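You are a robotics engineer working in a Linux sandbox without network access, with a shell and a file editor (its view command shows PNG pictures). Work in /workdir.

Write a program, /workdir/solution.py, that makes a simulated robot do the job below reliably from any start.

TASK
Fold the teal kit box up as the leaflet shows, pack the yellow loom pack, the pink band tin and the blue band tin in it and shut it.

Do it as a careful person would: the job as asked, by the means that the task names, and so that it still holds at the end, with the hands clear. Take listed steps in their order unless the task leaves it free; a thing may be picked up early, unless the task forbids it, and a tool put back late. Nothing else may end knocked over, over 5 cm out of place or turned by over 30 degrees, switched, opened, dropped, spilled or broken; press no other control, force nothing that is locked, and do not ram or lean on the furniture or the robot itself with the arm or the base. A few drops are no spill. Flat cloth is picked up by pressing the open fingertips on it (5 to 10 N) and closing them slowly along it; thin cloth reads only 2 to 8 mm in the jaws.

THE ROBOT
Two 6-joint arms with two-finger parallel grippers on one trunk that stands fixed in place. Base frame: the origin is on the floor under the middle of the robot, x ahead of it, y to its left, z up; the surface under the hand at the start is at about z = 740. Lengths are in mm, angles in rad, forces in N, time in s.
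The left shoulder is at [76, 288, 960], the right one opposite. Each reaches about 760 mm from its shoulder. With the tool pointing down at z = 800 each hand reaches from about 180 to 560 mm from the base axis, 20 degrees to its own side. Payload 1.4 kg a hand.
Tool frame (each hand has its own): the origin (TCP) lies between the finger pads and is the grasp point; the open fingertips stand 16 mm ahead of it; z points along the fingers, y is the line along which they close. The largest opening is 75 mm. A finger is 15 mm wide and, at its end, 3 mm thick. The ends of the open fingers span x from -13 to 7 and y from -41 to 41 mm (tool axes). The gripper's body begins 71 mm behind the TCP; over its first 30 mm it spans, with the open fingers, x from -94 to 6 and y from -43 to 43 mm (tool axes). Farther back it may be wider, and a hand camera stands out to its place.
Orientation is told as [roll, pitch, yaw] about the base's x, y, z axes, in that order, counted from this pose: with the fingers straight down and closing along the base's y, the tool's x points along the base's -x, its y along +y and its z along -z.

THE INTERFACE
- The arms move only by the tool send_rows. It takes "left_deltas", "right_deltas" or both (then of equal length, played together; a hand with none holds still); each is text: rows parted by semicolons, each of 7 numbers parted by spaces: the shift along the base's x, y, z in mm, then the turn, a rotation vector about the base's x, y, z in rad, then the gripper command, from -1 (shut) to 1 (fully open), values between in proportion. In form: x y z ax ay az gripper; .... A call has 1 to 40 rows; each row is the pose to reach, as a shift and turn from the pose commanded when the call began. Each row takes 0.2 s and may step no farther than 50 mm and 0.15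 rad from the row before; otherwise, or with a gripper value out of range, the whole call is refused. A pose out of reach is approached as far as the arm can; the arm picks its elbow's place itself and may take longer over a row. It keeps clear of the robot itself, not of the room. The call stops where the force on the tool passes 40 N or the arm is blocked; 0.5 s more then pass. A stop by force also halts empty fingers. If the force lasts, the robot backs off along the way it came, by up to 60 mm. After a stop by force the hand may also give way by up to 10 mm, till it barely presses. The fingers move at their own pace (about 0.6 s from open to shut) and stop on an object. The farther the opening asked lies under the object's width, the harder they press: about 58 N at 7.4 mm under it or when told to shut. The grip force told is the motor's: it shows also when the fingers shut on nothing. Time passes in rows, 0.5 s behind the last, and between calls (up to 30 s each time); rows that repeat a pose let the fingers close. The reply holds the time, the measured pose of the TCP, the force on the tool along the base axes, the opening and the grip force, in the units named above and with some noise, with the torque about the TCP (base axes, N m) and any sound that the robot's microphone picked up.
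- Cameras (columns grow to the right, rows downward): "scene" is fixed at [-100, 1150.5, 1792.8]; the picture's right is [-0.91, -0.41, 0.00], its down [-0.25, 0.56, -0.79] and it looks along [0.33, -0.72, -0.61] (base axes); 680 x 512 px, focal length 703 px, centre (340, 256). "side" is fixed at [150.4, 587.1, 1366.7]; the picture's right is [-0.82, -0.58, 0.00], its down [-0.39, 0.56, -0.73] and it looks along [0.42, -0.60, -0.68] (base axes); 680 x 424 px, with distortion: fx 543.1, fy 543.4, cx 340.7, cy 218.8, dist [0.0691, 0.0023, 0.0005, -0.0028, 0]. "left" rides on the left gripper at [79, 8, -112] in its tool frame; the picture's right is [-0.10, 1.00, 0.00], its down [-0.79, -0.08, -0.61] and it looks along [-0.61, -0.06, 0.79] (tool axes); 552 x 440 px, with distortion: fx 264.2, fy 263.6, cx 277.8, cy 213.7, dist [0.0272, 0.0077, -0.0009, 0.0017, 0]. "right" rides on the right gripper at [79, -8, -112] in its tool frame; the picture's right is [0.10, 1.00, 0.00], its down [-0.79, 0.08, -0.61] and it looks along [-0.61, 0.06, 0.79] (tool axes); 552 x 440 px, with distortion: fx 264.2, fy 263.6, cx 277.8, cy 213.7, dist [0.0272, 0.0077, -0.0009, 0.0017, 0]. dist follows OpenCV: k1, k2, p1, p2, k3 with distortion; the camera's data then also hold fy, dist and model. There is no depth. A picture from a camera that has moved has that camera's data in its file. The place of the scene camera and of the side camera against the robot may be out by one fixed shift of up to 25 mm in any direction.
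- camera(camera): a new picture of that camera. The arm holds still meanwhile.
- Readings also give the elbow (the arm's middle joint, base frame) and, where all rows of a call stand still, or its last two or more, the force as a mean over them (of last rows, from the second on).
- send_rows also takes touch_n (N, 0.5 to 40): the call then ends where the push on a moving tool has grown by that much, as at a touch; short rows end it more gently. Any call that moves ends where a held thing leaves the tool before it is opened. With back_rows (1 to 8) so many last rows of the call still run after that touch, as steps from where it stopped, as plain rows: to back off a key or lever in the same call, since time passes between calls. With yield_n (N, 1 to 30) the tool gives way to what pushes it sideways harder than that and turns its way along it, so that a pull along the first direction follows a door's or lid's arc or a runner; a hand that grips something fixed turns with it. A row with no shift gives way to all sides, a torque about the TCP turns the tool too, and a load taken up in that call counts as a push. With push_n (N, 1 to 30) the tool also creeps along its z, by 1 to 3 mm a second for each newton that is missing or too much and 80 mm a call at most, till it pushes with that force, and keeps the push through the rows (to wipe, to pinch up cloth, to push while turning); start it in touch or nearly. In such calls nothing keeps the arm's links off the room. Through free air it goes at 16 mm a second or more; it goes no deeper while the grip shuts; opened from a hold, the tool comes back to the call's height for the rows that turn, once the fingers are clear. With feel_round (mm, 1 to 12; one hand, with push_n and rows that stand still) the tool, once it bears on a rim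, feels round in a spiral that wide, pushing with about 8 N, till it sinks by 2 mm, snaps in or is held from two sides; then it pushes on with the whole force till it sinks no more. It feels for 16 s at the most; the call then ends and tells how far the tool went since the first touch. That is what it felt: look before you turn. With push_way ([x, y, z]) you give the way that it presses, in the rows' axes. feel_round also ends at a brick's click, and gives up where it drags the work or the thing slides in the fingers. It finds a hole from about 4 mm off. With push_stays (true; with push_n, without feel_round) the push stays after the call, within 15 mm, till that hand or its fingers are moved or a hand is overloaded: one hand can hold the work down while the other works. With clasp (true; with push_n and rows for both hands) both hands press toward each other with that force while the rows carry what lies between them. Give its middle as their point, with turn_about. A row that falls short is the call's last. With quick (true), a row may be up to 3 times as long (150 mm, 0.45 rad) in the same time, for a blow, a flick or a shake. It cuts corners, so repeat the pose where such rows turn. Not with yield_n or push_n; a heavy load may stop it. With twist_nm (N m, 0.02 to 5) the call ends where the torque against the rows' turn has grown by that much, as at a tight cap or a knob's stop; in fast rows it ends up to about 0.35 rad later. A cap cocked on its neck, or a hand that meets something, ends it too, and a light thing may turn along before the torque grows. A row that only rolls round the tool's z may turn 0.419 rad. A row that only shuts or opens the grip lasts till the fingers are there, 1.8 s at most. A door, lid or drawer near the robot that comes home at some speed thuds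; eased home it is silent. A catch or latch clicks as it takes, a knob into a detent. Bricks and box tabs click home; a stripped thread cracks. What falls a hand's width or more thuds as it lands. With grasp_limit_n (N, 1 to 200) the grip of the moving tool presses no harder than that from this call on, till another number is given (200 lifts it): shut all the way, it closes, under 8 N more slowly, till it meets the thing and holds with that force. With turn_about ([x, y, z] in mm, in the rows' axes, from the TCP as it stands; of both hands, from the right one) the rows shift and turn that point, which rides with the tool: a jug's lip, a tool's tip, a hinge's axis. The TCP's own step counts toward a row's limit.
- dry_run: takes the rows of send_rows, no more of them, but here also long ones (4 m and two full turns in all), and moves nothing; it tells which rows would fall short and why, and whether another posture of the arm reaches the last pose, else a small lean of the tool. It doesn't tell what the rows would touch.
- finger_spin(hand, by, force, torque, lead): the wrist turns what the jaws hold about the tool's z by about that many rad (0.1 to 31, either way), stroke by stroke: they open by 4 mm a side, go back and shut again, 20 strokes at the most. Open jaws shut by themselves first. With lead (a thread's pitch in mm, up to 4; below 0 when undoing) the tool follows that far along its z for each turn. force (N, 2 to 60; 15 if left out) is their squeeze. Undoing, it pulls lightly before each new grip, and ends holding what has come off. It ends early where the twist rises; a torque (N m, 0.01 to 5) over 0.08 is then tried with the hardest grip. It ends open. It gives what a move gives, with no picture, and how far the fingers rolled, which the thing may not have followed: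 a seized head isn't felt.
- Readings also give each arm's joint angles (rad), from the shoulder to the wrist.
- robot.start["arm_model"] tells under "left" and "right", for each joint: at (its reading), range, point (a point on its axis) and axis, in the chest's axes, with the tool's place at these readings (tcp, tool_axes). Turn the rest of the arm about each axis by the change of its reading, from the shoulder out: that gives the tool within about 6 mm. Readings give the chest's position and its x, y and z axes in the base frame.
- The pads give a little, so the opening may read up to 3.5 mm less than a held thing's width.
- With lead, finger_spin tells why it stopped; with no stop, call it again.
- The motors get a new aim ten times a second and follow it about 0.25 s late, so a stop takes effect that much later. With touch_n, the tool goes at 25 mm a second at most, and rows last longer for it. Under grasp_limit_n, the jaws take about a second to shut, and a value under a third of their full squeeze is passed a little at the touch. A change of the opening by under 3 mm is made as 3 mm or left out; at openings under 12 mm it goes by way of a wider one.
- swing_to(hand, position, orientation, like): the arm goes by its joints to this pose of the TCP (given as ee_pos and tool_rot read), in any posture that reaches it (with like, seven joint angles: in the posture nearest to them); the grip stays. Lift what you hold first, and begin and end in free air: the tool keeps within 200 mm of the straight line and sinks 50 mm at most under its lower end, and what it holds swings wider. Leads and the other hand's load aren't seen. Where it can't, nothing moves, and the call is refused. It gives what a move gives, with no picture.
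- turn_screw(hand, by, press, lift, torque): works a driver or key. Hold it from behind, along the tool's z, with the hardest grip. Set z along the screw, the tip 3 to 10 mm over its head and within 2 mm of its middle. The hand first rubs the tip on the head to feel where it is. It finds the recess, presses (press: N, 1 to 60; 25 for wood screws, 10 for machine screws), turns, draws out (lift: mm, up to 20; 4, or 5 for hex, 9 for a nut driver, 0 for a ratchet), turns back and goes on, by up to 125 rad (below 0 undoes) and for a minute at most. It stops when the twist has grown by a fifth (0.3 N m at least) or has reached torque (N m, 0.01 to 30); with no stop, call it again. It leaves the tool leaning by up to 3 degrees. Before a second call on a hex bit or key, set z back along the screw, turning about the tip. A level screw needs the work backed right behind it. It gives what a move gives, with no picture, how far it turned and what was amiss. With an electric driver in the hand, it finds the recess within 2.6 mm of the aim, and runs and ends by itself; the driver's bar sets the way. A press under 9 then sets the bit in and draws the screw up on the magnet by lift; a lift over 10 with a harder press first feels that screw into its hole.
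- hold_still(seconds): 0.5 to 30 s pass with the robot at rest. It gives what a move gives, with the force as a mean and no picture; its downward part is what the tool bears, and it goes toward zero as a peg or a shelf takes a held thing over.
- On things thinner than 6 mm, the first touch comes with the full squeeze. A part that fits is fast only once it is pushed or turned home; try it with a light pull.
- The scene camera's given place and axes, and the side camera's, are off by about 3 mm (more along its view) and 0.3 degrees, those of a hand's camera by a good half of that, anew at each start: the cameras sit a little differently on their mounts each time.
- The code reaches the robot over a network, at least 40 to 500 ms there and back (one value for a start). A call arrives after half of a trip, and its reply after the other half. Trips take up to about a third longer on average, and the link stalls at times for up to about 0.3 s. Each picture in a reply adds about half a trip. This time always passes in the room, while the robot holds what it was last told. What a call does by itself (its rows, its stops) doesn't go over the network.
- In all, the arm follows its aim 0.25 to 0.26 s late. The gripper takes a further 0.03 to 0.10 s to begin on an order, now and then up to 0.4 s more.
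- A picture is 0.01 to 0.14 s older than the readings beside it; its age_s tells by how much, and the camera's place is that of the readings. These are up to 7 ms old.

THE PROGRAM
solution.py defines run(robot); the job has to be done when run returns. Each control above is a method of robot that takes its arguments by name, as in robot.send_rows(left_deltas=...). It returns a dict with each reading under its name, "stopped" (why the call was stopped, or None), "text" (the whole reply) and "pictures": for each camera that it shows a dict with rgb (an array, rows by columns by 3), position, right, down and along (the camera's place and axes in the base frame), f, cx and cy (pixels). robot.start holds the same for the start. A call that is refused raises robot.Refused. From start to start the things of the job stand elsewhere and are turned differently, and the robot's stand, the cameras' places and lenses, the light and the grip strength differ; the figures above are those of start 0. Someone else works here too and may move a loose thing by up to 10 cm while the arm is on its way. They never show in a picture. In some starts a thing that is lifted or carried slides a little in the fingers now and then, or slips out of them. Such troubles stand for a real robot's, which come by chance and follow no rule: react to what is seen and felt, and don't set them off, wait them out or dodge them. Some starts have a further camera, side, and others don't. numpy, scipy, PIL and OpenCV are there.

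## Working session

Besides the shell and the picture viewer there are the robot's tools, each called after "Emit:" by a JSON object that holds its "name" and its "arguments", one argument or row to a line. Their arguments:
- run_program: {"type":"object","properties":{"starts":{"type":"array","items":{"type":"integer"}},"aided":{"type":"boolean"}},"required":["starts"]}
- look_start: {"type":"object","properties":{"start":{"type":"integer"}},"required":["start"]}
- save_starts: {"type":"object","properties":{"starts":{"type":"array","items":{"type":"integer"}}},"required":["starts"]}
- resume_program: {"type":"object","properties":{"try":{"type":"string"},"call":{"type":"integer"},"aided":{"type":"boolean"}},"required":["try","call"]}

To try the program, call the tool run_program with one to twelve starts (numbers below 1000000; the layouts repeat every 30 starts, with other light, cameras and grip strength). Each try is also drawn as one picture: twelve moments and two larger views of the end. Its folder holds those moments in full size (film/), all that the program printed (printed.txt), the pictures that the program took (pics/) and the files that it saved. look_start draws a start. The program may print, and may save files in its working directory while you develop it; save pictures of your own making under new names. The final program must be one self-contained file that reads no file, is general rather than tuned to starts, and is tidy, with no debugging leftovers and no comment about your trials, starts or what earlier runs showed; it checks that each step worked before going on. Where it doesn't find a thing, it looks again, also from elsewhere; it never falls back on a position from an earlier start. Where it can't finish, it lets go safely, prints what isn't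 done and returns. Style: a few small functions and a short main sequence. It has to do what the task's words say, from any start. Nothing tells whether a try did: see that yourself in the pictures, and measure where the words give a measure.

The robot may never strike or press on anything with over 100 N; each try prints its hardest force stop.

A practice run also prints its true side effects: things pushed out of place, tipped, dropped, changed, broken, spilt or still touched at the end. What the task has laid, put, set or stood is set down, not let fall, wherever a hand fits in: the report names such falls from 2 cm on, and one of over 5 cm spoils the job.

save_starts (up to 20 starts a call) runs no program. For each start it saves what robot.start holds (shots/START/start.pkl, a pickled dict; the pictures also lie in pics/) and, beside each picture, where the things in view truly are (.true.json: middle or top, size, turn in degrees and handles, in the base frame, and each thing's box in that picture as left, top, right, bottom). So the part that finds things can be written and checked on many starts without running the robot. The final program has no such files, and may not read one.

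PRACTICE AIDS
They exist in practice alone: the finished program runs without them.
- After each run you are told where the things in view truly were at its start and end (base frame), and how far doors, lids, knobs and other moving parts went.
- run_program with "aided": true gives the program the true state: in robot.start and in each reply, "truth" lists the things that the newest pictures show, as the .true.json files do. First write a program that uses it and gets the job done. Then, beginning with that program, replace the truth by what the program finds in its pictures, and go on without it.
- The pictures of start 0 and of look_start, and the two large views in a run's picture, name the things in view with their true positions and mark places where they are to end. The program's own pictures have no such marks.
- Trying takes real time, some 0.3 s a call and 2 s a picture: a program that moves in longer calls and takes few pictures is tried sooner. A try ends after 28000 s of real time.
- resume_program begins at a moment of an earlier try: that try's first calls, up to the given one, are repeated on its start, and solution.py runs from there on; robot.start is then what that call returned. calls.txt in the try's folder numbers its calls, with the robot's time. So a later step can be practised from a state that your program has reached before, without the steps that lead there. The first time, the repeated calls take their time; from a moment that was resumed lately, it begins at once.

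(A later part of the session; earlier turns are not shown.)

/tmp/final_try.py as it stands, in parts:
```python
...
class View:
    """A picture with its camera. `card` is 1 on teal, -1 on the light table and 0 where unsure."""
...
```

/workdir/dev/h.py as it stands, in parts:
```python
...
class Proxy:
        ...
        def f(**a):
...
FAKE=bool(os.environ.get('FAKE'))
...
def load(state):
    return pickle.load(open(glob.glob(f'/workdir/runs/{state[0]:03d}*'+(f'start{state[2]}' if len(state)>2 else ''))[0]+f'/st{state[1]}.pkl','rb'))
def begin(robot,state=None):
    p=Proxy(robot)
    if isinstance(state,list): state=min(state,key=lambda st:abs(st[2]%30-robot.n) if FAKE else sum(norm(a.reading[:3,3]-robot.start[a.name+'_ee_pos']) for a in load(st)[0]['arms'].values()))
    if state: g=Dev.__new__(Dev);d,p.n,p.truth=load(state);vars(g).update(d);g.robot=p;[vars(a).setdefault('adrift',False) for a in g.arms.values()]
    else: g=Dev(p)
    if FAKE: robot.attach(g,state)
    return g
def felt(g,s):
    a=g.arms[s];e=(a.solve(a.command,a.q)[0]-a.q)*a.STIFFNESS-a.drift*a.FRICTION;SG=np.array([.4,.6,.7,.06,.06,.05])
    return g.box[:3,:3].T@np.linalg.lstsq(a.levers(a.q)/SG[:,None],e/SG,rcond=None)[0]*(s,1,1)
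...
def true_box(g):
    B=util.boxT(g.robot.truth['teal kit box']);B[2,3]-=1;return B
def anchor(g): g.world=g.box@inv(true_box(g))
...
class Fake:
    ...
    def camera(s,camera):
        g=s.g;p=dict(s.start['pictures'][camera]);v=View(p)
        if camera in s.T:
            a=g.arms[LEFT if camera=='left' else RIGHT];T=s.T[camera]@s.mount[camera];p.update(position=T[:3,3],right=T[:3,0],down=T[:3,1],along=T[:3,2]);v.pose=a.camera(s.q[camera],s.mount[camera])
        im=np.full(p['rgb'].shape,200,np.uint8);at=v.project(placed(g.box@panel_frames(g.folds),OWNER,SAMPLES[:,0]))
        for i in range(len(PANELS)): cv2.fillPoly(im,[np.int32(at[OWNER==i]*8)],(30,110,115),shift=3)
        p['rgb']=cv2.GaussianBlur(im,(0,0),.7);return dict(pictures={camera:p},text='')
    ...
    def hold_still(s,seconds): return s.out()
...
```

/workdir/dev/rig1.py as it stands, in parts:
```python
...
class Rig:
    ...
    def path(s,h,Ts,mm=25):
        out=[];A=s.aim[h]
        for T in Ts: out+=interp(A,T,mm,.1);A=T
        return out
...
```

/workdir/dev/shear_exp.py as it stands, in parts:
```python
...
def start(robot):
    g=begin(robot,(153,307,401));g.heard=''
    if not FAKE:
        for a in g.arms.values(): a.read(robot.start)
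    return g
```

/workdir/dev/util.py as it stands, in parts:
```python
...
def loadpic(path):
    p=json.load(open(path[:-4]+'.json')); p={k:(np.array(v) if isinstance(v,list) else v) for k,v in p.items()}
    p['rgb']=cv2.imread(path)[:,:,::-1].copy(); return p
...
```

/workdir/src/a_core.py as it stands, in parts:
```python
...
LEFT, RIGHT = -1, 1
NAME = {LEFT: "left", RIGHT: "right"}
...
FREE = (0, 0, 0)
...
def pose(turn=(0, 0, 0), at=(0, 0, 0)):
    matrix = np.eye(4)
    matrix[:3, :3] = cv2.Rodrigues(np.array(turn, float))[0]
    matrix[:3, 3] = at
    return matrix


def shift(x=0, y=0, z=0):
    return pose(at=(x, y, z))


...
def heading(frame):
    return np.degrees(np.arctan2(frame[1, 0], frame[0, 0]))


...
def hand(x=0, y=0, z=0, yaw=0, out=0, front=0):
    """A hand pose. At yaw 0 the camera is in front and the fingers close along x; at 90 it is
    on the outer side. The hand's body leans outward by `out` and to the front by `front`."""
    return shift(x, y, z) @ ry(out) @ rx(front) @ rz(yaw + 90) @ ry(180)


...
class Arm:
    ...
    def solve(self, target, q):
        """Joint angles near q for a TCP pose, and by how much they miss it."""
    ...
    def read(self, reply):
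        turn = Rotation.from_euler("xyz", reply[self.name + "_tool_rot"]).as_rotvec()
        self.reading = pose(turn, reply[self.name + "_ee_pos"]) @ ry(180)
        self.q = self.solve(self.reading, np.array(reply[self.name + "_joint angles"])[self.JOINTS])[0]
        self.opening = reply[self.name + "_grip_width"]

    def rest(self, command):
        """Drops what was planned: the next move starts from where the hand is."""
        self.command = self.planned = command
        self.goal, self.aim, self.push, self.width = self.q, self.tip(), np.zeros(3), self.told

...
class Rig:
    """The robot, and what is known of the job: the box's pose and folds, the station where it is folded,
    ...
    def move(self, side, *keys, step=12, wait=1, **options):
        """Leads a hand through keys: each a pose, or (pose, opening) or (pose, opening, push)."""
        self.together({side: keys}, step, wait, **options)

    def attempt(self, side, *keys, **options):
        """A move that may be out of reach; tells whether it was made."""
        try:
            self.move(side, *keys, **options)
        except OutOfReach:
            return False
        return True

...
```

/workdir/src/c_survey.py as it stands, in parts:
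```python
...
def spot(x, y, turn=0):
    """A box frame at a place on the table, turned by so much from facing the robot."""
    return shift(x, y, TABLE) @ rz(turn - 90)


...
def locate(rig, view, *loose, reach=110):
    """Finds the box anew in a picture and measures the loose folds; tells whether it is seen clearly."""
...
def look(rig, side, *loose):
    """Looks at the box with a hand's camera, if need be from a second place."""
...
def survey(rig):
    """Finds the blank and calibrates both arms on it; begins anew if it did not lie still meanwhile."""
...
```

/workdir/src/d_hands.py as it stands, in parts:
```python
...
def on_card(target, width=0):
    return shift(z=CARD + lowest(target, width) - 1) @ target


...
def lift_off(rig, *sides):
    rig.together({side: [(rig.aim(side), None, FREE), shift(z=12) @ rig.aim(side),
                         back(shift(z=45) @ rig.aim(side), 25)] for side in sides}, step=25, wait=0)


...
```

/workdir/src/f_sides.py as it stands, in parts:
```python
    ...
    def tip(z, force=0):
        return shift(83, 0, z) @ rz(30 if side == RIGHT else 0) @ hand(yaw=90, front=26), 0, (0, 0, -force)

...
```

View /tmp/a.png

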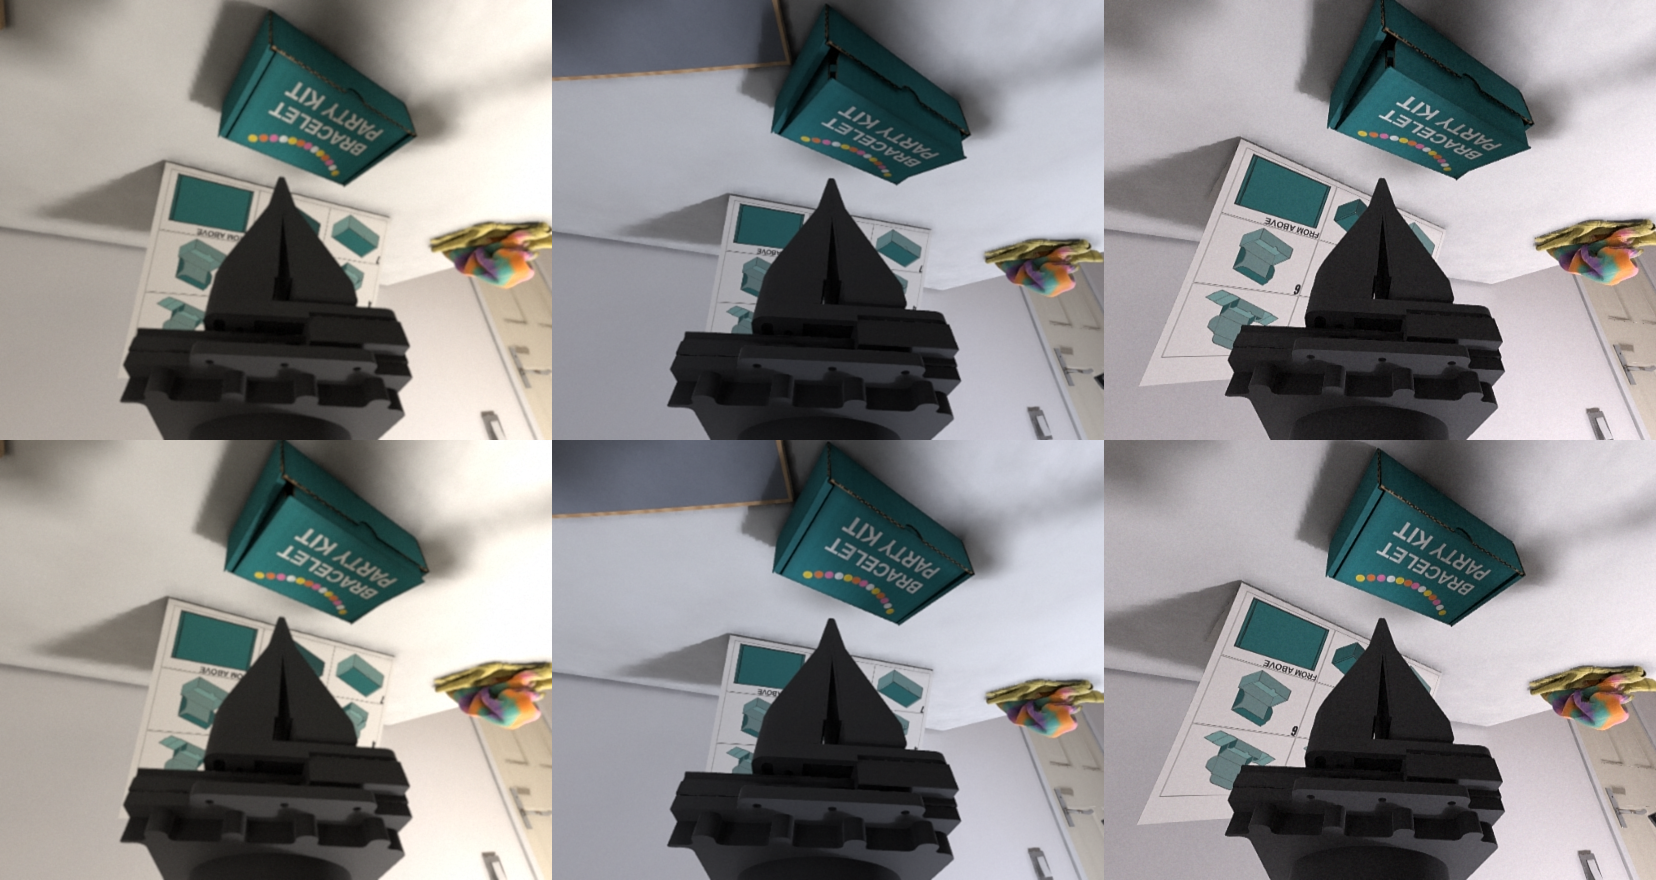

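```bash
cd /workdir; cat dev/h.py; echo ------; cat dev/lidx.py; echo ------; cat dev/full.py; echo -----; cat dev/lib.py; ls dev; ls runs | tail -40
```

```text
"""development harness: logging, saved states, kinematic fake"""
import pickle,glob,os,sys,atexit,traceback
import lib
from lib import *
import boxm,body,util,kin
SH={'front':'fw','back':'bw','lid':'l','tuck':'tf'}
for s,c in((-1,'l'),(1,'r')): SH.update({(n,s):c+k for n,k in(('front ear','fe'),('back ear','be'),('wing','lw'),('outer','ow'),('top','wt'),('inner','iw'))})
LONG={v:k for k,v in SH.items()}
class Proxy:
    def __init__(s,robot): s.r=robot;s.start=robot.start;s.Refused=robot.Refused;s.n=0;s.truth={};s.A={};s.note(robot.start)
    def note(s,r):
        s.A={}
        for t in r.get('truth') or []:
            s.truth[t['name']]=t
            if 'now' in t: s.A[''.join(w[0] for w in t['name'][13:].split())]=t['now']
    def __getattr__(s,k):
        def f(**a):
            r=getattr(s.r,k)(**a)
            if k=='dry_run':
                s.n+=1
                if 'fall short' in r['text']: print('   ! dry',r['text'][:250])
                return r
            s.n+=1;s.last=r
            if k=='camera': s.note(r)
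            else:
                for hh in ('left','right'):
                    if hh+'_wrist_force' in r and norm(r[hh+'_wrist_force'])>27: print('   F',s.n,hh,np.array(r[hh+'_wrist_force']))
                odd=[l for l in r['text'].split('\n') if l.strip() and not l.startswith(('left_','right_','chest','clock','left joints','right joints','stops so far'))]
                if odd: print('   !',s.n,' / '.join(odd)[:220])
            return r
        return f
def save(g):
    if not FAKE: pickle.dump(({k:v for k,v in vars(g).items() if k!='robot'},g.robot.n,g.robot.truth),open(f'st{g.robot.n}.pkl','wb'))
FAKE=bool(os.environ.get('FAKE'))
WATCH={}
class Dev(Rig):
    def together(g,*a,**k):
        save(g);Rig.together(g,*a,**k);save(g)
        f=sys._getframe(1)
        while 'a_core' in f.f_code.co_filename: f=f.f_back
        if not FAKE and f.f_code.co_name in WATCH:
            for s in a[0]: say(g,s,f'{f.f_code.co_name}:{f.f_lineno}')
            if WATCH[f.f_code.co_name]: see(g,*[list(a[0])[0] if c=='own' else c for c in WATCH[f.f_code.co_name].split()])
    def view(g,c):
        save(g);v=Rig.view(g,c);save(g)
        if not FAKE and c in NAME: pickle.dump((v.pose,g.box,g.folds,g.robot.last.get('truth'),g.robot.last['pictures'],getattr(g,'world',None)),open(f'v{g.robot.n}.pkl','wb'))
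        return v
def load(state):
    return pickle.load(open(glob.glob(f'/workdir/runs/{state[0]:03d}*'+(f'start{state[2]}' if len(state)>2 else ''))[0]+f'/st{state[1]}.pkl','rb'))
def begin(robot,state=None):
    p=Proxy(robot)
    if isinstance(state,list): state=min(state,key=lambda st:abs(st[2]%30-robot.n) if FAKE else sum(norm(a.reading[:3,3]-robot.start[a.name+'_ee_pos']) for a in load(st)[0]['arms'].values()))
    if state: g=Dev.__new__(Dev);d,p.n,p.truth=load(state);vars(g).update(d);g.robot=p;[vars(a).setdefault('adrift',False) for a in g.arms.values()]
    else: g=Dev(p)
    if FAKE: robot.attach(g,state)
    return g
def felt(g,s):
    a=g.arms[s];e=(a.solve(a.command,a.q)[0]-a.q)*a.STIFFNESS-a.drift*a.FRICTION;SG=np.array([.4,.6,.7,.06,.06,.05])
    return g.box[:3,:3].T@np.linalg.lstsq(a.levers(a.q)/SG[:,None],e/SG,rcond=None)[0]*(s,1,1)
def say(g,s,msg=''):
    if not FAKE: print(f'[{g.robot.n}]',msg,NAME[s][0],'aim',g.aim(s)[:3,3],'at',g.tip(s)[:3,3],'F',felt(g,s),'w',g.arms[s].opening)
def true_box(g):
    B=util.boxT(g.robot.truth['teal kit box']);B[2,3]-=1;return B
def anchor(g): g.world=g.box@inv(true_box(g))
def report(g,only=None):
    if FAKE: return
    if 'teal kit box' not in g.robot.truth: return print()
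    T=inv(g.box)@getattr(g,'world',np.eye(4))@true_box(g)
    print(f'[{g.robot.n}] box',T[:3,3].round(),round(heading(T)),'tilt',g.robot.truth['teal kit box']['tilt'],' '.join(f'{k}={v:.0f}' for k,v in sorted(g.robot.A.items()) if abs(v)>2.5 and (only is None or k in only.split())))
def see(g,*cs,only=None):
    A={}
    if FAKE: return
    for c in cs or ('side',): g.view(c);A.update(g.robot.A)
    g.robot.A=A;report(g,only)
class Fake:
    class Refused(Exception): pass
    def __init__(s,n):
        n%=30;s.start=util.start(n);s.n=n;s.t=0;s.start['truth']=list(util.truth(n).values());s.g=None
        s.mount={k:inv(kin.read(s.start,k))@View(s.start['pictures'][k]).pose for k in NAME.values()}
        s.K={k:kin.Kin(s.start['arm_model'][k]) for k in NAME.values()};s.worst={}
    def attach(s,g,state):
        _truth['g']=g;s.g=g;s.T={a.name:a.command for a in g.arms.values()};s.q={a.name:a.q for a in g.arms.values()};s.w={a.name:a.width for a in g.arms.values()}
        lib.Arm.lag=lambda *a:0;lib.Arm.learn=lambda a,*b:a.sightings.append(0) or 0
        for a in g.arms.values(): s.T[a.name]=a.command=a.planned=a.chain(a.goal)[0];s.q[a.name]=a.goal
    def out(s):
        o=dict(stopped=None,text='clock '+os.environ.get('CLICK','click'))
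        for h in NAME.values():
            j=np.zeros(7);j[kin.JI]=s.q[h]
            o.update({h+'_ee_pos':s.T[h][:3,3],h+'_tool_rot':Rotation.from_matrix(s.T[h][:3,:3]@kin.R0).as_euler('xyz'),h+'_joint angles':j,h+'_grip_width':max(s.w[h],5.7 if any(f.name in('pinch_side','crease_wing','shut_lid') for f in traceback.extract_stack()) else 1.2)})
        return o
    def send_rows(s,**k):
        g=s.g;R={h:np.array([r.split() for r in k[h+'_deltas'].split(';')],float) for h in NAME.values() if h+'_deltas' in k};C=dict(s.T);m=[999]*5;hit={}
        for i in range(len(next(iter(R.values())))):
            s.t+=.2
            for h in R:
                r=R[h][i];T=pose(r[3:6])@C[h];T[:3,3]=C[h][:3,3]+r[:3];a=g.arms[LEFT if h=='left' else RIGHT]
                assert steps(T,s.T[h],50,.15)==1 and abs(r[6])<=1
                s.T[h]=T;s.q[h]=a.solve(T,s.q[h])[0];s.w[h]=(r[6]+1)*37.5;m[3]=min(m[3],np.degrees(s.K[h].margin(s.q[h]).min()))
                if os.environ.get('HIT'):
                    for kk,d in boxm.near(inv(g.box)@a.tcp(s.q[h]),s.w[h],-a.side,{SH[n]:v for n,v in g.folds.items()},('floor',)).items():
                        if kk[1][0]!='f' or os.environ['HIT']=='2': hit[(h[0],)+kk]=min(hit.get((h[0],)+kk,99),d)
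            S=[body.spheres(s.K[a.name],s.q[a.name]+a.error[:6],s.w[a.name],-a.side) for a in g.arms.values()]
            m[:3]=np.minimum(m[:3],[body.gap(*S),min(map(body.beam,S)),min((a[22:,2]-a[22:,3]).min() for a in S)-740])
            m[4]=min(m[4],body.gap(S[0][48:],S[1]),body.gap(S[0],S[1][50:]))
        s.t+=.7;f=sys._getframe()
        while f and not(f.f_code.co_filename.endswith('.py') and ('/src/' in f.f_code.co_filename and 'a_core' not in f.f_code.co_filename or 'solution' in f.f_code.co_filename or '/tmp/' in f.f_code.co_filename)): f=f.f_back
        where=f'{f.f_code.co_name}:{f.f_lineno}'
        bad=' '.join(f'{n}{v:.0f}' for n,v,l in zip(('arms','beam','table','joint','wrist'),m,(28,33,8,4,68)) if v<l)+''.join(f" {'/'.join(k)}:{d:.0f}" for k,d in hit.items())
        k_=where+'lr'[list(R)[0]=='right']
        if bad and bad not in s.worst.get(k_,''): s.worst[k_]=(s.worst.get(k_,'')+' '+bad).strip()
        return s.out()
    def camera(s,camera):
        g=s.g;p=dict(s.start['pictures'][camera]);v=View(p)
        if camera in s.T:
            a=g.arms[LEFT if camera=='left' else RIGHT];T=s.T[camera]@s.mount[camera];p.update(position=T[:3,3],right=T[:3,0],down=T[:3,1],along=T[:3,2]);v.pose=a.camera(s.q[camera],s.mount[camera])
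        im=np.full(p['rgb'].shape,200,np.uint8);at=v.project(placed(g.box@panel_frames(g.folds),OWNER,SAMPLES[:,0]))
        for i in range(len(PANELS)): cv2.fillPoly(im,[np.int32(at[OWNER==i]*8)],(30,110,115),shift=3)
        p['rgb']=cv2.GaussianBlur(im,(0,0),.7);return dict(pictures={camera:p},text='')
    def swing_to(s,**k): return s.out()
    def hold_still(s,seconds): return s.out()
    def dry_run(s,**k): return dict(text='')
def loc(g,s,*loose):
    n=look(g,s,*[LONG[k] for k in loose])
    if not FAKE: print('locate',n,{k:round(g.folds[LONG[k]]) for k in loose});report(g)
def ymin(g):
    return np.clip(max(t['centre'][1] for k,t in g.robot.truth.items() if k.endswith(('tin','pack')) and not k.startswith('goal'))+272,80,240)
AFTER={};OPT={}
POST=dict(start_back_wall={'back':37},start_front_wall={'front':19},fold_back_wall={'back':88},fold_tuck={'lid':-44},shut_lid={'lid':90})
def _wrap(n):
    f=getattr(lib,n)
    def w(g,*a,**k):
        if not FAKE and n in AFTER: print(f'[{g.robot.n}] >',n,*[x for x in a if isinstance(x,(int,str))])
        r=f(g,*a,**k)
        if not FAKE and n=='locate': print('',{SH[x]:round(g.folds.get(x,0)) for x in a[1:]},end=' ');report(g)
        if not FAKE and n=='look' and hasattr(g,'world') and OPT.get('truthfix'):
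            T=g.world@true_box(g);T=spot(T[0,3],T[1,3],heading(T)+90)
            if steps(T,g.box,6,.06)>1: print('   TRUTHFIX');g.box=T
        if not FAKE and AFTER.get(n): see(g,*AFTER[n].split())
        if FAKE: g.folds.update(POST.get(n,{}))
        if not FAKE: save(g)
        return r
    setattr(lib,n,w);globals()[n]=w
for _n,_f in list(vars(lib).items()):
    if type(_f).__name__=='function' and _f.__code__.co_varnames[:1]==('rig',) and _n not in ('seen_from','grip_on','packing_spot'): _wrap(_n)
if FAKE:
    _truth={}
    def _find(v,k,support=7): t=_truth[k];return shift(*t['centre'][:2],747)@rz(t['yaw']+90) if support>2 else _truth['g'].box
    lib.find_thing=_find
    lib.Rig.grasp=lambda g,s,f:(g.move(s,(g.aim(s),36)),36)[1]
    _init=Fake.__init__
    def _i(s,n): _init(s,n);_truth.update(util.truth(n))
    Fake.__init__=_i

def main(f):
    """prints go to log.txt; only lines printed with out() and the result reach the reply"""
    def run(robot):
        if FAKE: return f(robot)
        import time
        sys.stdout=open('log.txt','w',buffering=1)
        try: f(robot);e=OPT.get('end','finished')
        except Exception as x:
            traceback.print_exc(file=sys.stdout)
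            e=f'{type(x).__name__} {x} '+' '.join(f'{t.name}:{t.lineno}' for t in traceback.extract_tb(x.__traceback__) if ('/src/' in t.filename and 'a_core' not in t.filename) or 'solution' in t.filename)
        sys.stdout.close();sys.stdout=sys.__stdout__;print(e,*[l.strip()[:150] for l in open('log.txt') if l.startswith(('Trying','   at'))],sep='\n')
    return run

def once(g,i):
    """one attempt only"""
    st=STEPS[i];getattr(lib,st[1].__name__)(g,*st[2])
def go(g,first=0,last=99):
    for i,st in enumerate(STEPS):
        if not first<=i<=last: continue
        if not FAKE: print(f'[{g.robot.n}] #{i}')
        if not achieve(g,*st): print('Not done:',st[0]);OPT['end']='NOT DONE '+st[0];break
        if i==0 and not FAKE and 'teal kit box' in g.robot.truth: anchor(g)
    if last==99: finish(g)
------
import sys;sys.path.insert(0,'/workdir/dev')
from h import *
lib.DEBUG=not FAKE
STATES=[(162,664,420),(162,614,425),(162,534,431)]
def st(g,msg):
    if FAKE: return
    v=g.view('scene');A=g.robot.A;T=inv(g.box)@g.world@true_box(g);t=(inv(T)@g.tip(RIGHT))[:3,3];l=A.get('l',0)
    c=apply(lid_frame(l),(0,0,99.6))
    OUT.append(f"{msg}: l={l:.0f} tf={A.get('tf',0):.0f} box {T[0,3]:.0f},{T[1,3]:.0f},{heading(T):.0f} depth {norm((t-c)[1:]):.1f} tip {g.tip(RIGHT)[1:3,3]} F {felt(g,RIGHT)[1:]} w {g.arms[RIGHT].opening:.0f}")
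OUT=[]
def driver(f):
    @main
    def run(robot):
        g=begin(robot,STATES)
        try: f(g)
        finally: OPT['end']='\n'.join(OUT);print(OPT['end'])
    return run
------
import sys;sys.path.insert(0,'/workdir/dev')
from h import *
AFTER.update(raise_side='',pinch_side='',shear_side='scene',lock_side='scene',crease_wing='scene',put='',take='')
lib.DEBUG=not FAKE
@main
def run(robot):
    go(begin(robot))
-----
import glob as _g
for _f in sorted(_g.glob('/workdir/src/[a-y]_*.py')): exec(compile(open(_f).read(),_f,'exec'))
np.set_printoptions(precision=1,suppress=True,linewidth=200)
__pycache__
avg.npy
body.py
boxm.py
build.py
bw_stats.py
bx.py
cal.py
cal_fit.pkl
calfit.py
calmod.py
calobs.pkl
cl.sh
close_drv.py
e_walls_old.txt
ed.py
fake.py
fk.py
flat.py
fliptest.py
full.py
full2.py
h.py
half.npy
kin.py
last.sh
lg.py
lib.py
lidx.py
maps.py
outline.py
pm.py
reach.py
refine.py
rig0.py
rig1.py
roll_stats.py
shear_exp.py
show.py
steps.py
steps_old.py
tr.py
util.py
161_start415
161_start416
161_start417
161_start418
161_start419
161_start420
161_start421
161_start422
161_start423
162_start420
162_start424
162_start425
162_start426
162_start427
162_start428
162_start429
162_start431
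163_start420
164_start420
165_start420
166_start420
167_start425
168_start420
169_start420
170_start420
171_start420
172_start420
173_start420
174_start432
174_start433
174_start434
174_start435
174_start436
174_start437
174_start438
174_start439
174_start440
174_start441
174_start442
174_start443
```

```bash
cd /workdir; cat runs/174_start435/pics/636_right.json | head -50; cat dev/util.py; ls shots | head -40; cat runs/173_start420/solution.py; cat runs/173_start420/log.txt | tail -30; cat runs/172_start420/log.txt | tail -30; cat runs/171_start420/log.txt | tail -30
```

```text
{"position": [237.8, -67.9, 991.3], "right": [-0.4651, 0.885, 0.0203], "down": [0.4344, 0.2082, 0.8763], "along": [0.7714, 0.4165, -0.4813], "f": 264.2, "cx": 277.8, "cy": 213.7, "fy": 263.6, "dist": [0.0272, 0.0077, -0.0009, 0.0017, 0], "model": "radial", "age_s": 0.112}import json,glob,pickle,numpy as np,cv2
from scipy.spatial.transform import Rotation as Rot
def loadpic(path):
    p=json.load(open(path[:-4]+'.json')); p={k:(np.array(v) if isinstance(v,list) else v) for k,v in p.items()}
    p['rgb']=cv2.imread(path)[:,:,::-1].copy(); return p
def truth(s):
    T={}
    for f in sorted(glob.glob(f'/workdir/shots/{s}/pics/*.true.json')):
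        for t in json.load(open(f))['things']: T[t['name']]=t
    return T
def start(s): return pickle.load(open(f'/workdir/shots/{s}/start.pkl','rb'))
def Kd(p): return np.array([[p['f'],0,p['cx']],[0,p.get('fy',p['f']),p['cy']],[0,0,1.]]),np.array(p.get('dist',[0,0,0,0,0]),float)
def camT(p):
    T=np.eye(4);M=np.array([p['right'],p['down'],p['along']]).T
    U,_,V=np.linalg.svd(M);T[:3,:3]=U@V;T[:3,3]=p['position'];return T
def proj(p,Tcam,P):
    q=(np.asarray(P,float)-Tcam[:3,3])@Tcam[:3,:3]
    x=q[...,0]/q[...,2];y=q[...,1]/q[...,2];K,d=Kd(p);r=x*x+y*y;k=1+d[0]*r+d[1]*r*r+d[4]*r**3
    return np.stack([K[0,0]*(x*k+2*d[2]*x*y+d[3]*(r+2*x*x))+K[0,2],K[1,1]*(y*k+d[2]*(r+2*y*y)+2*d[3]*x*y)+K[1,2]],-1)
def boxT(t):
    T=np.eye(4);T[:3,:3]=Rot.from_euler('z',t['yaw'],degrees=True).as_matrix();T[:3,3]=t['centre'];return T
def rect(p,Tcam,x0,x1,y0,y1,s,z=0.75):
    X,Y=np.meshgrid(np.arange(x0,x1,1/s),np.arange(y1,y0,-1/s))
    uv=proj(p,Tcam,np.stack([X,Y,X*0+z],-1)).astype(np.float32)
    return cv2.remap(p['rgb'],uv[...,0],uv[...,1],cv2.INTER_CUBIC)
def montage(ims,n,path,f=1):
    h=max(i.shape[0] for i in ims);w=max(i.shape[1] for i in ims)
    ims=[np.pad(i,((0,h-i.shape[0]),(0,w-i.shape[1]),(0,0))) for i in ims]
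    while len(ims)%n: ims.append(ims[0]*0)
    M=np.vstack([np.hstack(ims[i:i+n]) for i in range(0,len(ims),n)])
    if f!=1: M=cv2.resize(M,None,fx=f,fy=f,interpolation=cv2.INTER_AREA if f<1 else cv2.INTER_CUBIC)
    cv2.imwrite(path,M[:,:,::-1])
0
1
10
11
12
13
14
15
16
17
18
19
2
20
21
22
23
24
25
26
27
28
29
3
4
5
6
7
8
9
import sys;sys.path.insert(0,'/workdir/dev')
from lidx import *
def s2(g,msg):
    if FAKE: return
    g.view('scene');A=dict(g.robot.A);g.view('right');A.update(g.robot.A)
    OUT.append(msg+' '+' '.join(f'{k}={A[k]:.2f}' for k in ('l','tf','fw','bw') if k in A)+f' tip {g.tip(RIGHT)[:3,3]}')
_l=lib.lift_off
def lo(g,*s): s2(g,'down');_l(g,*s);s2(g,' up')
lib.lift_off=lo
@main
def run(robot):
    g=begin(robot,(170,830,420))
    try:
        s2(g,'start');press_lid(g)
    finally: OPT['end']='\n'.join(OUT);print(OPT['end'])
start l=83.10 tf=95.60 fw=89.40 bw=90.90 tip [ 75.9 -51.5 163.2]
down l=89.90 tf=89.60 fw=90.00 bw=90.50 tip [ 17.9 -48.7  52.8]
 up l=90.00 tf=89.50 fw=90.00 bw=90.40 tip [ 16.6 -51.1 124.4]
down l=91.50 tf=88.00 fw=89.60 bw=90.90 tip [ 17.2 -41.1  51.4]
 up l=91.30 tf=88.20 fw=89.60 bw=90.90 tip [ 17.7 -43.7 122.9]
start l=83.1 tf=95.6 tip [ 75.9 -51.5 163.2]
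down l=89.9 tf=89.6 tip [ 14.8 -49.7  53.7]
 up l=86.8 tf=92.6 tip [ 15.2 -51.9 121.6]
down l=91.5 tf=88.0 tip [ 18.  -40.   51.4]
 up l=87.6 tf=91.9 tip [ 13.6 -41.3 122.3]
start l=83.1 tf=95.6 fw=89.4 bw=90.9 llw=92.3 rlw=93.5
down -36 10 0 l=91.5 tf=88.0 fw=89.4 bw=91.0 llw=92.3 rlw=93.5
  up l=82.3 tf=96.1 fw=89.4 bw=90.9 llw=92.3 rlw=93.5
down -36 10 15 l=91.5 tf=88.0 fw=89.4 bw=91.0 llw=92.3 rlw=93.5
  up l=83.3 tf=95.5 fw=89.4 bw=90.9 llw=92.3 rlw=93.5
down -44 18 0 l=89.5 tf=90.1 fw=89.4 bw=90.9 llw=92.3 rlw=93.5
  up l=89.5 tf=90.1 fw=89.5 bw=90.9 llw=92.3 rlw=93.5
down -36 4 0 l=91.4 tf=88.0 fw=89.5 bw=91.0 llw=92.3 rlw=93.5
  up l=89.9 tf=89.6 fw=89.5 bw=90.9 llw=92.3 rlw=93.5
down -36 10 0 l=91.5 tf=88.0 fw=89.5 bw=91.0 llw=92.3 rlw=93.5
  up l=90.4 tf=89.1 fw=89.5 bw=91.0 llw=92.3 rlw=93.5
later l=90.4 tf=89.1 fw=89.5 bw=91.0 llw=92.3 rlw=93.5
```

Emit:
{"name": "save_starts", "arguments": {
  "starts": [435]
}}

```text
shots/435: start.pkl, pics/000_scene.true.json, pics/000_right.true.json, pics/000_left.true.json, pics/000_side.true.json
```

```bash
cd /workdir; cat > dev/rebuild.py <<'E'
"""rebuild a rig state (calibration + box) from the pictures of an unaided try: rebuild.py RUN START PIC CALL"""
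import sys;sys.path.insert(0,'/workdir/dev')
from h import *
import json
def rebuild(run,n):
    d=f'/workdir/runs/{run:03d}_start{n}/pics/'
    class R: start=util.start(n)
    g=Rig(R)
    mount={s:inv(g.arms[s].reading)@View(R.start['pictures'][NAME[s]]).pose for s in NAME}
    files={s:sorted(glob.glob(d+f'*{NAME[s]}.png'))[1:] for s in NAME}
    def view(s,f=None):
        v=View(util.loadpic(f or files[s].pop(0)));a=g.arms[s]
        a.reading=v.pose@inv(mount[s]);a.q=a.solve(a.reading,a.q)[0];a.goal=a.q
        v.mount=mount[s];v.pose=a.camera(a.q,v.mount);return v
    g.view=view;g.together=lambda *a,**k:None
    survey(g)
    return g,view,files
SHUT={'front':90,'back':90,'lid':88,'tuck':102}
for s in NAME: SHUT.update({(k,s):v for k,v in(('front ear',88),('back ear',88),('outer',90),('top',90),('inner',90),('wing',92))})
if __name__=='__main__':
    run,n,pic,call=map(int,sys.argv[1:5])
    g,view,files=rebuild(run,n)
    print([a.error for a in g.arms.values()])
    g.folds=dict(SHUT);g.box=spot(390,60,-2)
    v=view(RIGHT,f'/workdir/runs/{run:03d}_start{n}/pics/{pic:03d}_right.png')
    print(locate(g,v,'lid'),g.folds['lid'],g.box[:3,3],heading(g.box))
    del g.view,g.together
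    pickle.dump(({k:v for k,v in vars(g).items() if k!='robot'},call,{}),open(f'/workdir/runs/{run:03d}_start{n}/st{call}.pkl','wb'))
E
python3 dev/rebuild.py 174 435 636 581
```

```text
Traceback (most recent call last):
  File "/workdir/dev/rebuild.py", line 22, in <module>
    g,view,files=rebuild(run,n)
                 ~~~~~~~^^^^^^^
  File "/workdir/dev/rebuild.py", line 16, in rebuild
    survey(g)
    ~~~~~~^^^
  File "/workdir/dev/h.py", line 133, in w
    r=f(g,*a,**k)
  File "/workdir/src/c_survey.py", line 85, in survey
    seen = find_blank(rig, views)
  File "/workdir/dev/h.py", line 140, in w
    if not FAKE: save(g)
                 ~~~~^^^
  File "/workdir/dev/h.py", line 33, in save
    if not FAKE: pickle.dump(({k:v for k,v in vars(g).items() if k!='robot'},g.robot.n,g.robot.truth),open(f'st{g.robot.n}.pkl','wb'))
                                                                             ^^^^^^^^^
AttributeError: type object 'R' has no attribute 'n'
```

```bash
cd /workdir; sed -i 's/^from h import \*$/import lib;from lib import *;import util,glob,pickle/' dev/rebuild.py; python3 dev/rebuild.py 174 435 636 581; ls st*.pkl 2>/dev/null
```

```text
[array([ 0. , -0. ,  0. , -0. ,  0. ,  0.1,  0. , -0. ,  0. , -3.5,  2.7,  2.7, -0. ,  0. ,  0. , -0.7,  0.6,  0.1]), array([-0. ,  0. ,  0. ,  0. , -0. , -0. , -0. , -0. , -0. ,  3.5, -2.7,  1.5, -0. , -0. ,  0. , -0.8, -0.3,  0.4])]
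True 84.43995144286401 [395.1  62.7 740. ] -93.47175100498119
```

```bash
cd /workdir; cat > dev/lidy.py <<'E'
import sys;sys.path.insert(0,'/workdir/dev')
from h import *
OUT=[]
def s2(g,msg):
    if FAKE: return
    g.view('scene');A=dict(g.robot.A);g.view('right');A.update(g.robot.A)
    T=inv(g.box)@g.world@true_box(g) if hasattr(g,'world') else np.eye(4)
    OUT.append(msg+' '+' '.join(f'{k}={A[k]:.1f}' for k in ('l','tf','fw','bw','llw','rlw') if k in A)+f' tip {(inv(T)@g.tip(RIGHT))[:3,3]} F {felt(g,RIGHT)} box {T[:2,3]}')
def fresh(robot,state):
    g=begin(robot,state)
    r=robot.hold_still(seconds=0.5)
    for a in g.arms.values(): a.read(r);a.told=0 if a.opening<2 else a.opening;a.rest(a.reading);a.adrift=True
    g.anchor(LEFT);g.anchor(RIGHT)
    look(g,RIGHT,'lid');anchor(g)
    return g
def driver(state):
  def deco(f):
    @main
    def run(robot):
        try: f(fresh(robot,state))
        finally: OPT['end']='\n'.join(OUT);print(OPT['end'])
    return run
  return deco
E
cat > solution.py <<'E'
import sys;sys.path.insert(0,'/workdir/dev')
from lidy import *
@driver((174,581,435))
def run(g):
    s2(g,'start')
    for y, push in ((-45, (0, 3, -18)), (-36, (0, 0, -10)),(-45, (0, 3, -18)), (-36, (0, 0, -10))):
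        home = on_card(shift(12, y, 50.75) @ hand(0, 0, 0, 0, 10, 15), 20)
        g.move(RIGHT, (shift(z=60) @ home, 20, FREE), shift(z=36) @ home, step=30, wait=0)
        g.move(RIGHT, (shift(z=22) @ home, None, (0, 0, -1.5)), home, (home, None, push), step=6, wait=2)
        s2(g,f'down {y}')
        lift_off(g, RIGHT)
        s2(g,'  up')
E
```

```text
(no output)
```

Emit:
{"name": "resume_program", "arguments": {
  "try": "174_start435",
  "call": 581,
  "aided": true
}}

```text
start 435: the program ran to its end; ended at 929 s after 48 calls; force stops 0; side effects: none; picture: runs/176_start435/film.png
truly, at the start (base frame, mm): teal kit box middle [307.0, 38.0, 741.0], turned -106.0 degrees; yellow loom pack middle [382.0, -238.0, 758.0], turned -12.0 degrees; teal kit box inside top [311.0, 37.0, 742.0], turned -106.0 degrees; pink band tin middle [352.0, -385.0, 757.0], turned -12.0 degrees; blue band tin middle [367.0, -311.0, 757.0], turned -12.0 degrees; teal kit box front wall middle [234.0, 59.0, 741.0], turned to 0.0 degrees (shut 90.0, open 0.0); teal kit box right outer wall middle [277.0, -68.0, 741.0], turned to -0.0 degrees (shut 90.0, open 0.0); teal kit box right front ear middle [207.0, -43.0, 741.0], turned to -0.0 degrees (shut 90.0, open 0.0); teal kit box right wall top middle [269.0, -95.0, 741.0], turned to -0.0 degrees (shut 90.0, open 0.0); teal kit box back wall middle [380.0, 18.0, 741.0], turned to -0.0 degrees (shut 90.0, open 0.0); teal kit box right back ear middle [350.0, -83.0, 741.0], turned to 0.0 degrees (shut 90.0, open 0.0); teal kit box right inner wall middle [262.0, -120.0, 741.0], turned to -0.0 degrees (shut 90.0, open 0.0); teal kit box left outer wall middle [337.0, 145.0, 741.0], turned to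 -0.0 degrees (shut 90.0, open 0.0); teal kit box left front ear middle [264.0, 160.0, 741.0], turned to -0.0 degrees (shut 90.0, open 0.0); teal kit box left back ear middle [407.0, 120.0, 741.0], turned to 0.0 degrees (shut 90.0, open 0.0); teal kit box left wall top middle [344.0, 172.0, 741.0], turned to -0.0 degrees (shut 90.0, open 0.0)
truly, at the end (base frame, mm): teal kit box middle [391.0, 61.0, 741.0], turned -93.0 degrees; yellow loom pack middle [392.0, 61.0, 752.0], turned -2.0 degrees; teal kit box inside top [395.0, 61.0, 742.0], turned -93.0 degrees; pink band tin middle [391.0, 107.0, 751.0], turned 137.0 degrees; blue band tin middle [390.0, 20.0, 751.0], turned 105.0 degrees; teal kit box lid middle [392.0, 61.0, 789.0], turned to 91.2 degrees (shut 90.0, open 0.0); teal kit box front wall middle [340.0, 64.0, 766.0], turned to 89.6 degrees (shut 90.0, open 0.0); teal kit box tuck flap middle [342.0, 64.0, 765.0], turned to 88.3 degrees (shut 90.0, open 0.0); teal kit box right wall top middle [387.0, -22.0, 791.0], turned to 93.6 degrees (shut 90.0, open 0.0); teal kit box right lid wing middle [387.0, -15.0, 771.0], turned to 92.9 degrees (shut 90.0, open 0.0); teal kit box right front ear middle [358.0, -20.0, 765.0], turned to 89.4 degrees (shut 90.0, open 0.0); teal kit box right inner wall middle [387.0, -19.0, 766.0], turned to 85.6 degrees (shut 90.0, open 0.0); teal kit box right outer wall middle [387.0, -24.0, 766.0], turned to 89.5 degrees (shut 90.0, open 0.0); teal kit box left wall top middle [396.0, 145.0, 791.0], turned to 94.7 degrees (shut 90.0, open 0.0); teal kit box back wall middle [442.0, 59.0, 766.0], turned to 90.9 degrees (shut 90.0, open 0.0); teal kit box left lid wing middle [395.0, 138.0, 771.0], turned to 92.9 degrees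 (shut 90.0, open 0.0)
truly, parts that move: teal kit box front wall turns from 90 (shut) to 0 (open) degrees: 0 at the start, 0 to 90.4 on the way, 89.6 at the end; teal kit box right outer wall turns from 90 (shut) to 0 (open) degrees: -0 at the start, -0 to 90.5 on the way, 89.5 at the end; teal kit box right front ear turns from 90 (shut) to 0 (open) degrees: -0 at the start, -0 to 172 on the way, 89.4 at the end; teal kit box right wall top turns from 90 (shut) to 0 (open) degrees: -0 at the start, -0.4 to 100.5 on the way, 93.6 at the end; teal kit box back wall turns from 90 (shut) to 0 (open) degrees: -0 at the start, -0 to 159.6 on the way, 90.9 at the end; teal kit box right back ear turns from 90 (shut) to 0 (open) degrees: 0 at the start, -51.9 to 172 on the way, 89.4 at the end; teal kit box right inner wall turns from 90 (shut) to 0 (open) degrees: -0 at the start, -0 to 105.7 on the way, 85.6 at the end; teal kit box left outer wall turns from 90 (shut) to 0 (open) degrees: -0 at the start, -0 to 90.5 on the way, 89.5 at the end
start l=91.1 tf=88.5 fw=89.2 bw=91.3 rlw=92.9 tip [ 77.6 -34.4 164.9] F [-0.  0.  0.] box [0. 0.]
down -45 l=91.5 tf=88.0 fw=89.8 bw=90.7 llw=92.9 rlw=92.9 tip [ 18.5 -47.6  52.6] F [ -0.5   3.  -18.1] box [0. 0.]
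  up l=91.5 tf=88.0 fw=89.8 bw=90.7 llw=92.9 rlw=92.9 tip [ 16.8 -52.3 122.8] F [0.2 0.1 0.2] box [0. 0.]
down -36 l=91.5 tf=88.0 fw=89.6 bw=90.9 llw=92.9 rlw=92.9 tip [ 17.5 -40.5  51.2] F [-0.2  0.2 -9.5] box [0. 0.]
  up l=91.1 tf=88.4 fw=89.6 bw=90.9 llw=92.9 rlw=92.9 tip [ 15.8 -43.3 121.7] F [0.5 0.1 0.7] box [0. 0.]
down -45 l=91.5 tf=88.1 fw=90.0 bw=90.5 llw=92.9 rlw=92.9 tip [ 19.1 -47.   52.6] F [ -0.5   2.8 -18.1] box [0. 0.]
  up l=91.5 tf=88.0 fw=90.0 bw=90.5 llw=92.9 rlw=92.9 tip [ 17.2 -50.3 123.3] F [-0.3 -0.1  0.3] box [0. 0.]
down -36 l=91.5 tf=88.0 fw=89.6 bw=90.9 llw=92.9 rlw=92.9 tip [ 17.  -39.6  51.2] F [-0.2  0.1 -9.3] box [0. 0.]
  up l=91.2 tf=88.3 fw=89.6 bw=90.9 llw=92.9 rlw=92.9 tip [ 16.5 -43.7 121.3] F [0.3 0.2 0.8] box [0. 0.]
```

```bash
cd /workdir; ls runs/176_start435/st*; cat > solution.py <<'E'
import sys;sys.path.insert(0,'/workdir/dev')
from lidy import *
@main
def run(robot):
    g=begin(robot,(176,629,435))
    r=robot.hold_still(seconds=0.5)
    for a in g.arms.values(): a.read(r);a.rest(a.reading)
    s2(g,'now')
    OPT['end']='\n'.join(OUT)
E
python3 - <<'E'
import glob,re
print(sorted(int(re.findall(r'st(\d+)\.pkl',f)[0]) for f in glob.glob('/workdir/runs/176_start435/st*.pkl'))[-3:])
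E
```

```text
runs/176_start435/st583.pkl
runs/176_start435/st585.pkl
runs/176_start435/st586.pkl
runs/176_start435/st587.pkl
runs/176_start435/st588.pkl
runs/176_start435/st590.pkl
runs/176_start435/st592.pkl
runs/176_start435/st593.pkl
runs/176_start435/st594.pkl
runs/176_start435/st596.pkl
runs/176_start435/st597.pkl
runs/176_start435/st598.pkl
runs/176_start435/st600.pkl
runs/176_start435/st602.pkl
runs/176_start435/st603.pkl
runs/176_start435/st604.pkl
runs/176_start435/st606.pkl
runs/176_start435/st607.pkl
runs/176_start435/st608.pkl
runs/176_start435/st610.pkl
runs/176_start435/st612.pkl
runs/176_start435/st613.pkl
runs/176_start435/st614.pkl
runs/176_start435/st616.pkl
runs/176_start435/st617.pkl
runs/176_start435/st618.pkl
runs/176_start435/st620.pkl
runs/176_start435/st622.pkl
runs/176_start435/st623.pkl
runs/176_start435/st624.pkl
runs/176_start435/st626.pkl
runs/176_start435/st627.pkl
runs/176_start435/st628.pkl
[626, 627, 628]
```

```bash
cd /workdir; python3 - <<'E'
import sys;sys.path.insert(0,'dev')
from h import *
for st in ((174,581,435),(176,590,435),(176,628,435)):
    d=load(st)[0];print(d['box'][:3,3],heading(d['box']),d['folds']['lid'],d.get('world',np.eye(4))[:3,3])
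E
cat runs/176_start435/log.txt | head; stat -c '%y %n' runs/176_start435/st583.pkl runs/176_start435/st628.pkl runs/176_start435/solution.py dev/lidy.py runs/175* 
```

```text
[395.1  62.7 740. ] -93.47175100498119 84.43995144286401 [0. 0. 0.]
[394.3  62.9 740. ] -93.5292346894128 96.59996105346977 [2.7 5.6 0. ]
[394.3  62.9 740. ] -93.5292346894128 96.59996105346977 [2.7 5.6 0. ]
 {'l': 97} [586] box [ 2. -3.  0.] 1 tilt 0 bw=91 fw=89 l=91 lwt=95 rbe=90 rfe=89 riw=86 rlw=93 row=90 rwt=94 tf=88
start l=91.1 tf=88.5 fw=89.2 bw=91.3 rlw=92.9 tip [ 77.6 -34.4 164.9] F [-0.  0.  0.] box [0. 0.]
down -45 l=91.5 tf=88.0 fw=89.8 bw=90.7 llw=92.9 rlw=92.9 tip [ 18.5 -47.6  52.6] F [ -0.5   3.  -18.1] box [0. 0.]
  up l=91.5 tf=88.0 fw=89.8 bw=90.7 llw=92.9 rlw=92.9 tip [ 16.8 -52.3 122.8] F [0.2 0.1 0.2] box [0. 0.]
down -36 l=91.5 tf=88.0 fw=89.6 bw=90.9 llw=92.9 rlw=92.9 tip [ 17.5 -40.5  51.2] F [-0.2  0.2 -9.5] box [0. 0.]
  up l=91.1 tf=88.4 fw=89.6 bw=90.9 llw=92.9 rlw=92.9 tip [ 15.8 -43.3 121.7] F [0.5 0.1 0.7] box [0. 0.]
down -45 l=91.5 tf=88.1 fw=90.0 bw=90.5 llw=92.9 rlw=92.9 tip [ 19.1 -47.   52.6] F [ -0.5   2.8 -18.1] box [0. 0.]
  up l=91.5 tf=88.0 fw=90.0 bw=90.5 llw=92.9 rlw=92.9 tip [ 17.2 -50.3 123.3] F [-0.3 -0.1  0.3] box [0. 0.]
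down -36 l=91.5 tf=88.0 fw=89.6 bw=90.9 llw=92.9 rlw=92.9 tip [ 17.  -39.6  51.2] F [-0.2  0.1 -9.3] box [0. 0.]
  up l=91.2 tf=88.3 fw=89.6 bw=90.9 llw=92.9 rlw=92.9 tip [ 16.5 -43.7 121.3] F [0.3 0.2 0.8] box [0. 0.]
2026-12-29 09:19:45.313524376 +0000 runs/176_start435/st583.pkl
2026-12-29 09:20:39.587715284 +0000 runs/176_start435/st628.pkl
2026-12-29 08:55:43.737519413 +0000 runs/176_start435/solution.py
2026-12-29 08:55:32.150493054 +0000 dev/lidy.pystat: cannot statx 'runs/175*': No such file or directory
```

```bash
cd /workdir; cat >> dev/lidy.py <<'E'
def prs(g,y,push,msg='',lean=15,width=20,rep=True):
    home = on_card(shift(12, y, 50.75) @ hand(0, 0, 0, 0, 10, lean), width)
    g.move(RIGHT, (shift(z=60) @ home, width, FREE), shift(z=36) @ home, step=30, wait=0)
    g.move(RIGHT, (shift(z=22) @ home, None, (0, 0, -1.5)), home, (home, None, push), step=6, wait=2)
    if rep: s2(g,f'{msg} down {y} {push}')
    lift_off(g, RIGHT)
    s2(g,'  up')
def sides(g,poses=((110,-20,135,90,45,0),(130,-20,110,90,40,5),(130,-30,120,70,40,15))):
    box,folds=g.box,dict(g.folds);r=[]
    for p in poses:
        if g.attempt(RIGHT,(hand(*p),0,FREE),step=35,wait=2):
            ok=locate(g,g.view(RIGHT),'lid',reach=30);r.append(f"{ok} {g.folds['lid']:.1f}")
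        else: r.append('unreach')
        g.box,g.folds=box,dict(folds)
    OUT.append('   views '+' | '.join(r))
E
cat > solution.py <<'E'
import sys;sys.path.insert(0,'/workdir/dev')
from lidy import *
@driver((174,581,435))
def run(g):
    s2(g,'start');sides(g)
    prs(g,-36,(0,0,-10));
    prs(g,-36,(0,-3,-10));sides(g)
    prs(g,-41,(0,3,-18))
    prs(g,-45,(0,-3,-18));sides(g)
    prs(g,-49,(0,3,-18))
    prs(g,-45,(0,-3,-18))
    prs(g,-53,(0,3,-18))
    prs(g,-45,(0,-3,-18))
    prs(g,-45,(0,3,-18));sides(g)
E
```

```text
(no output)
```

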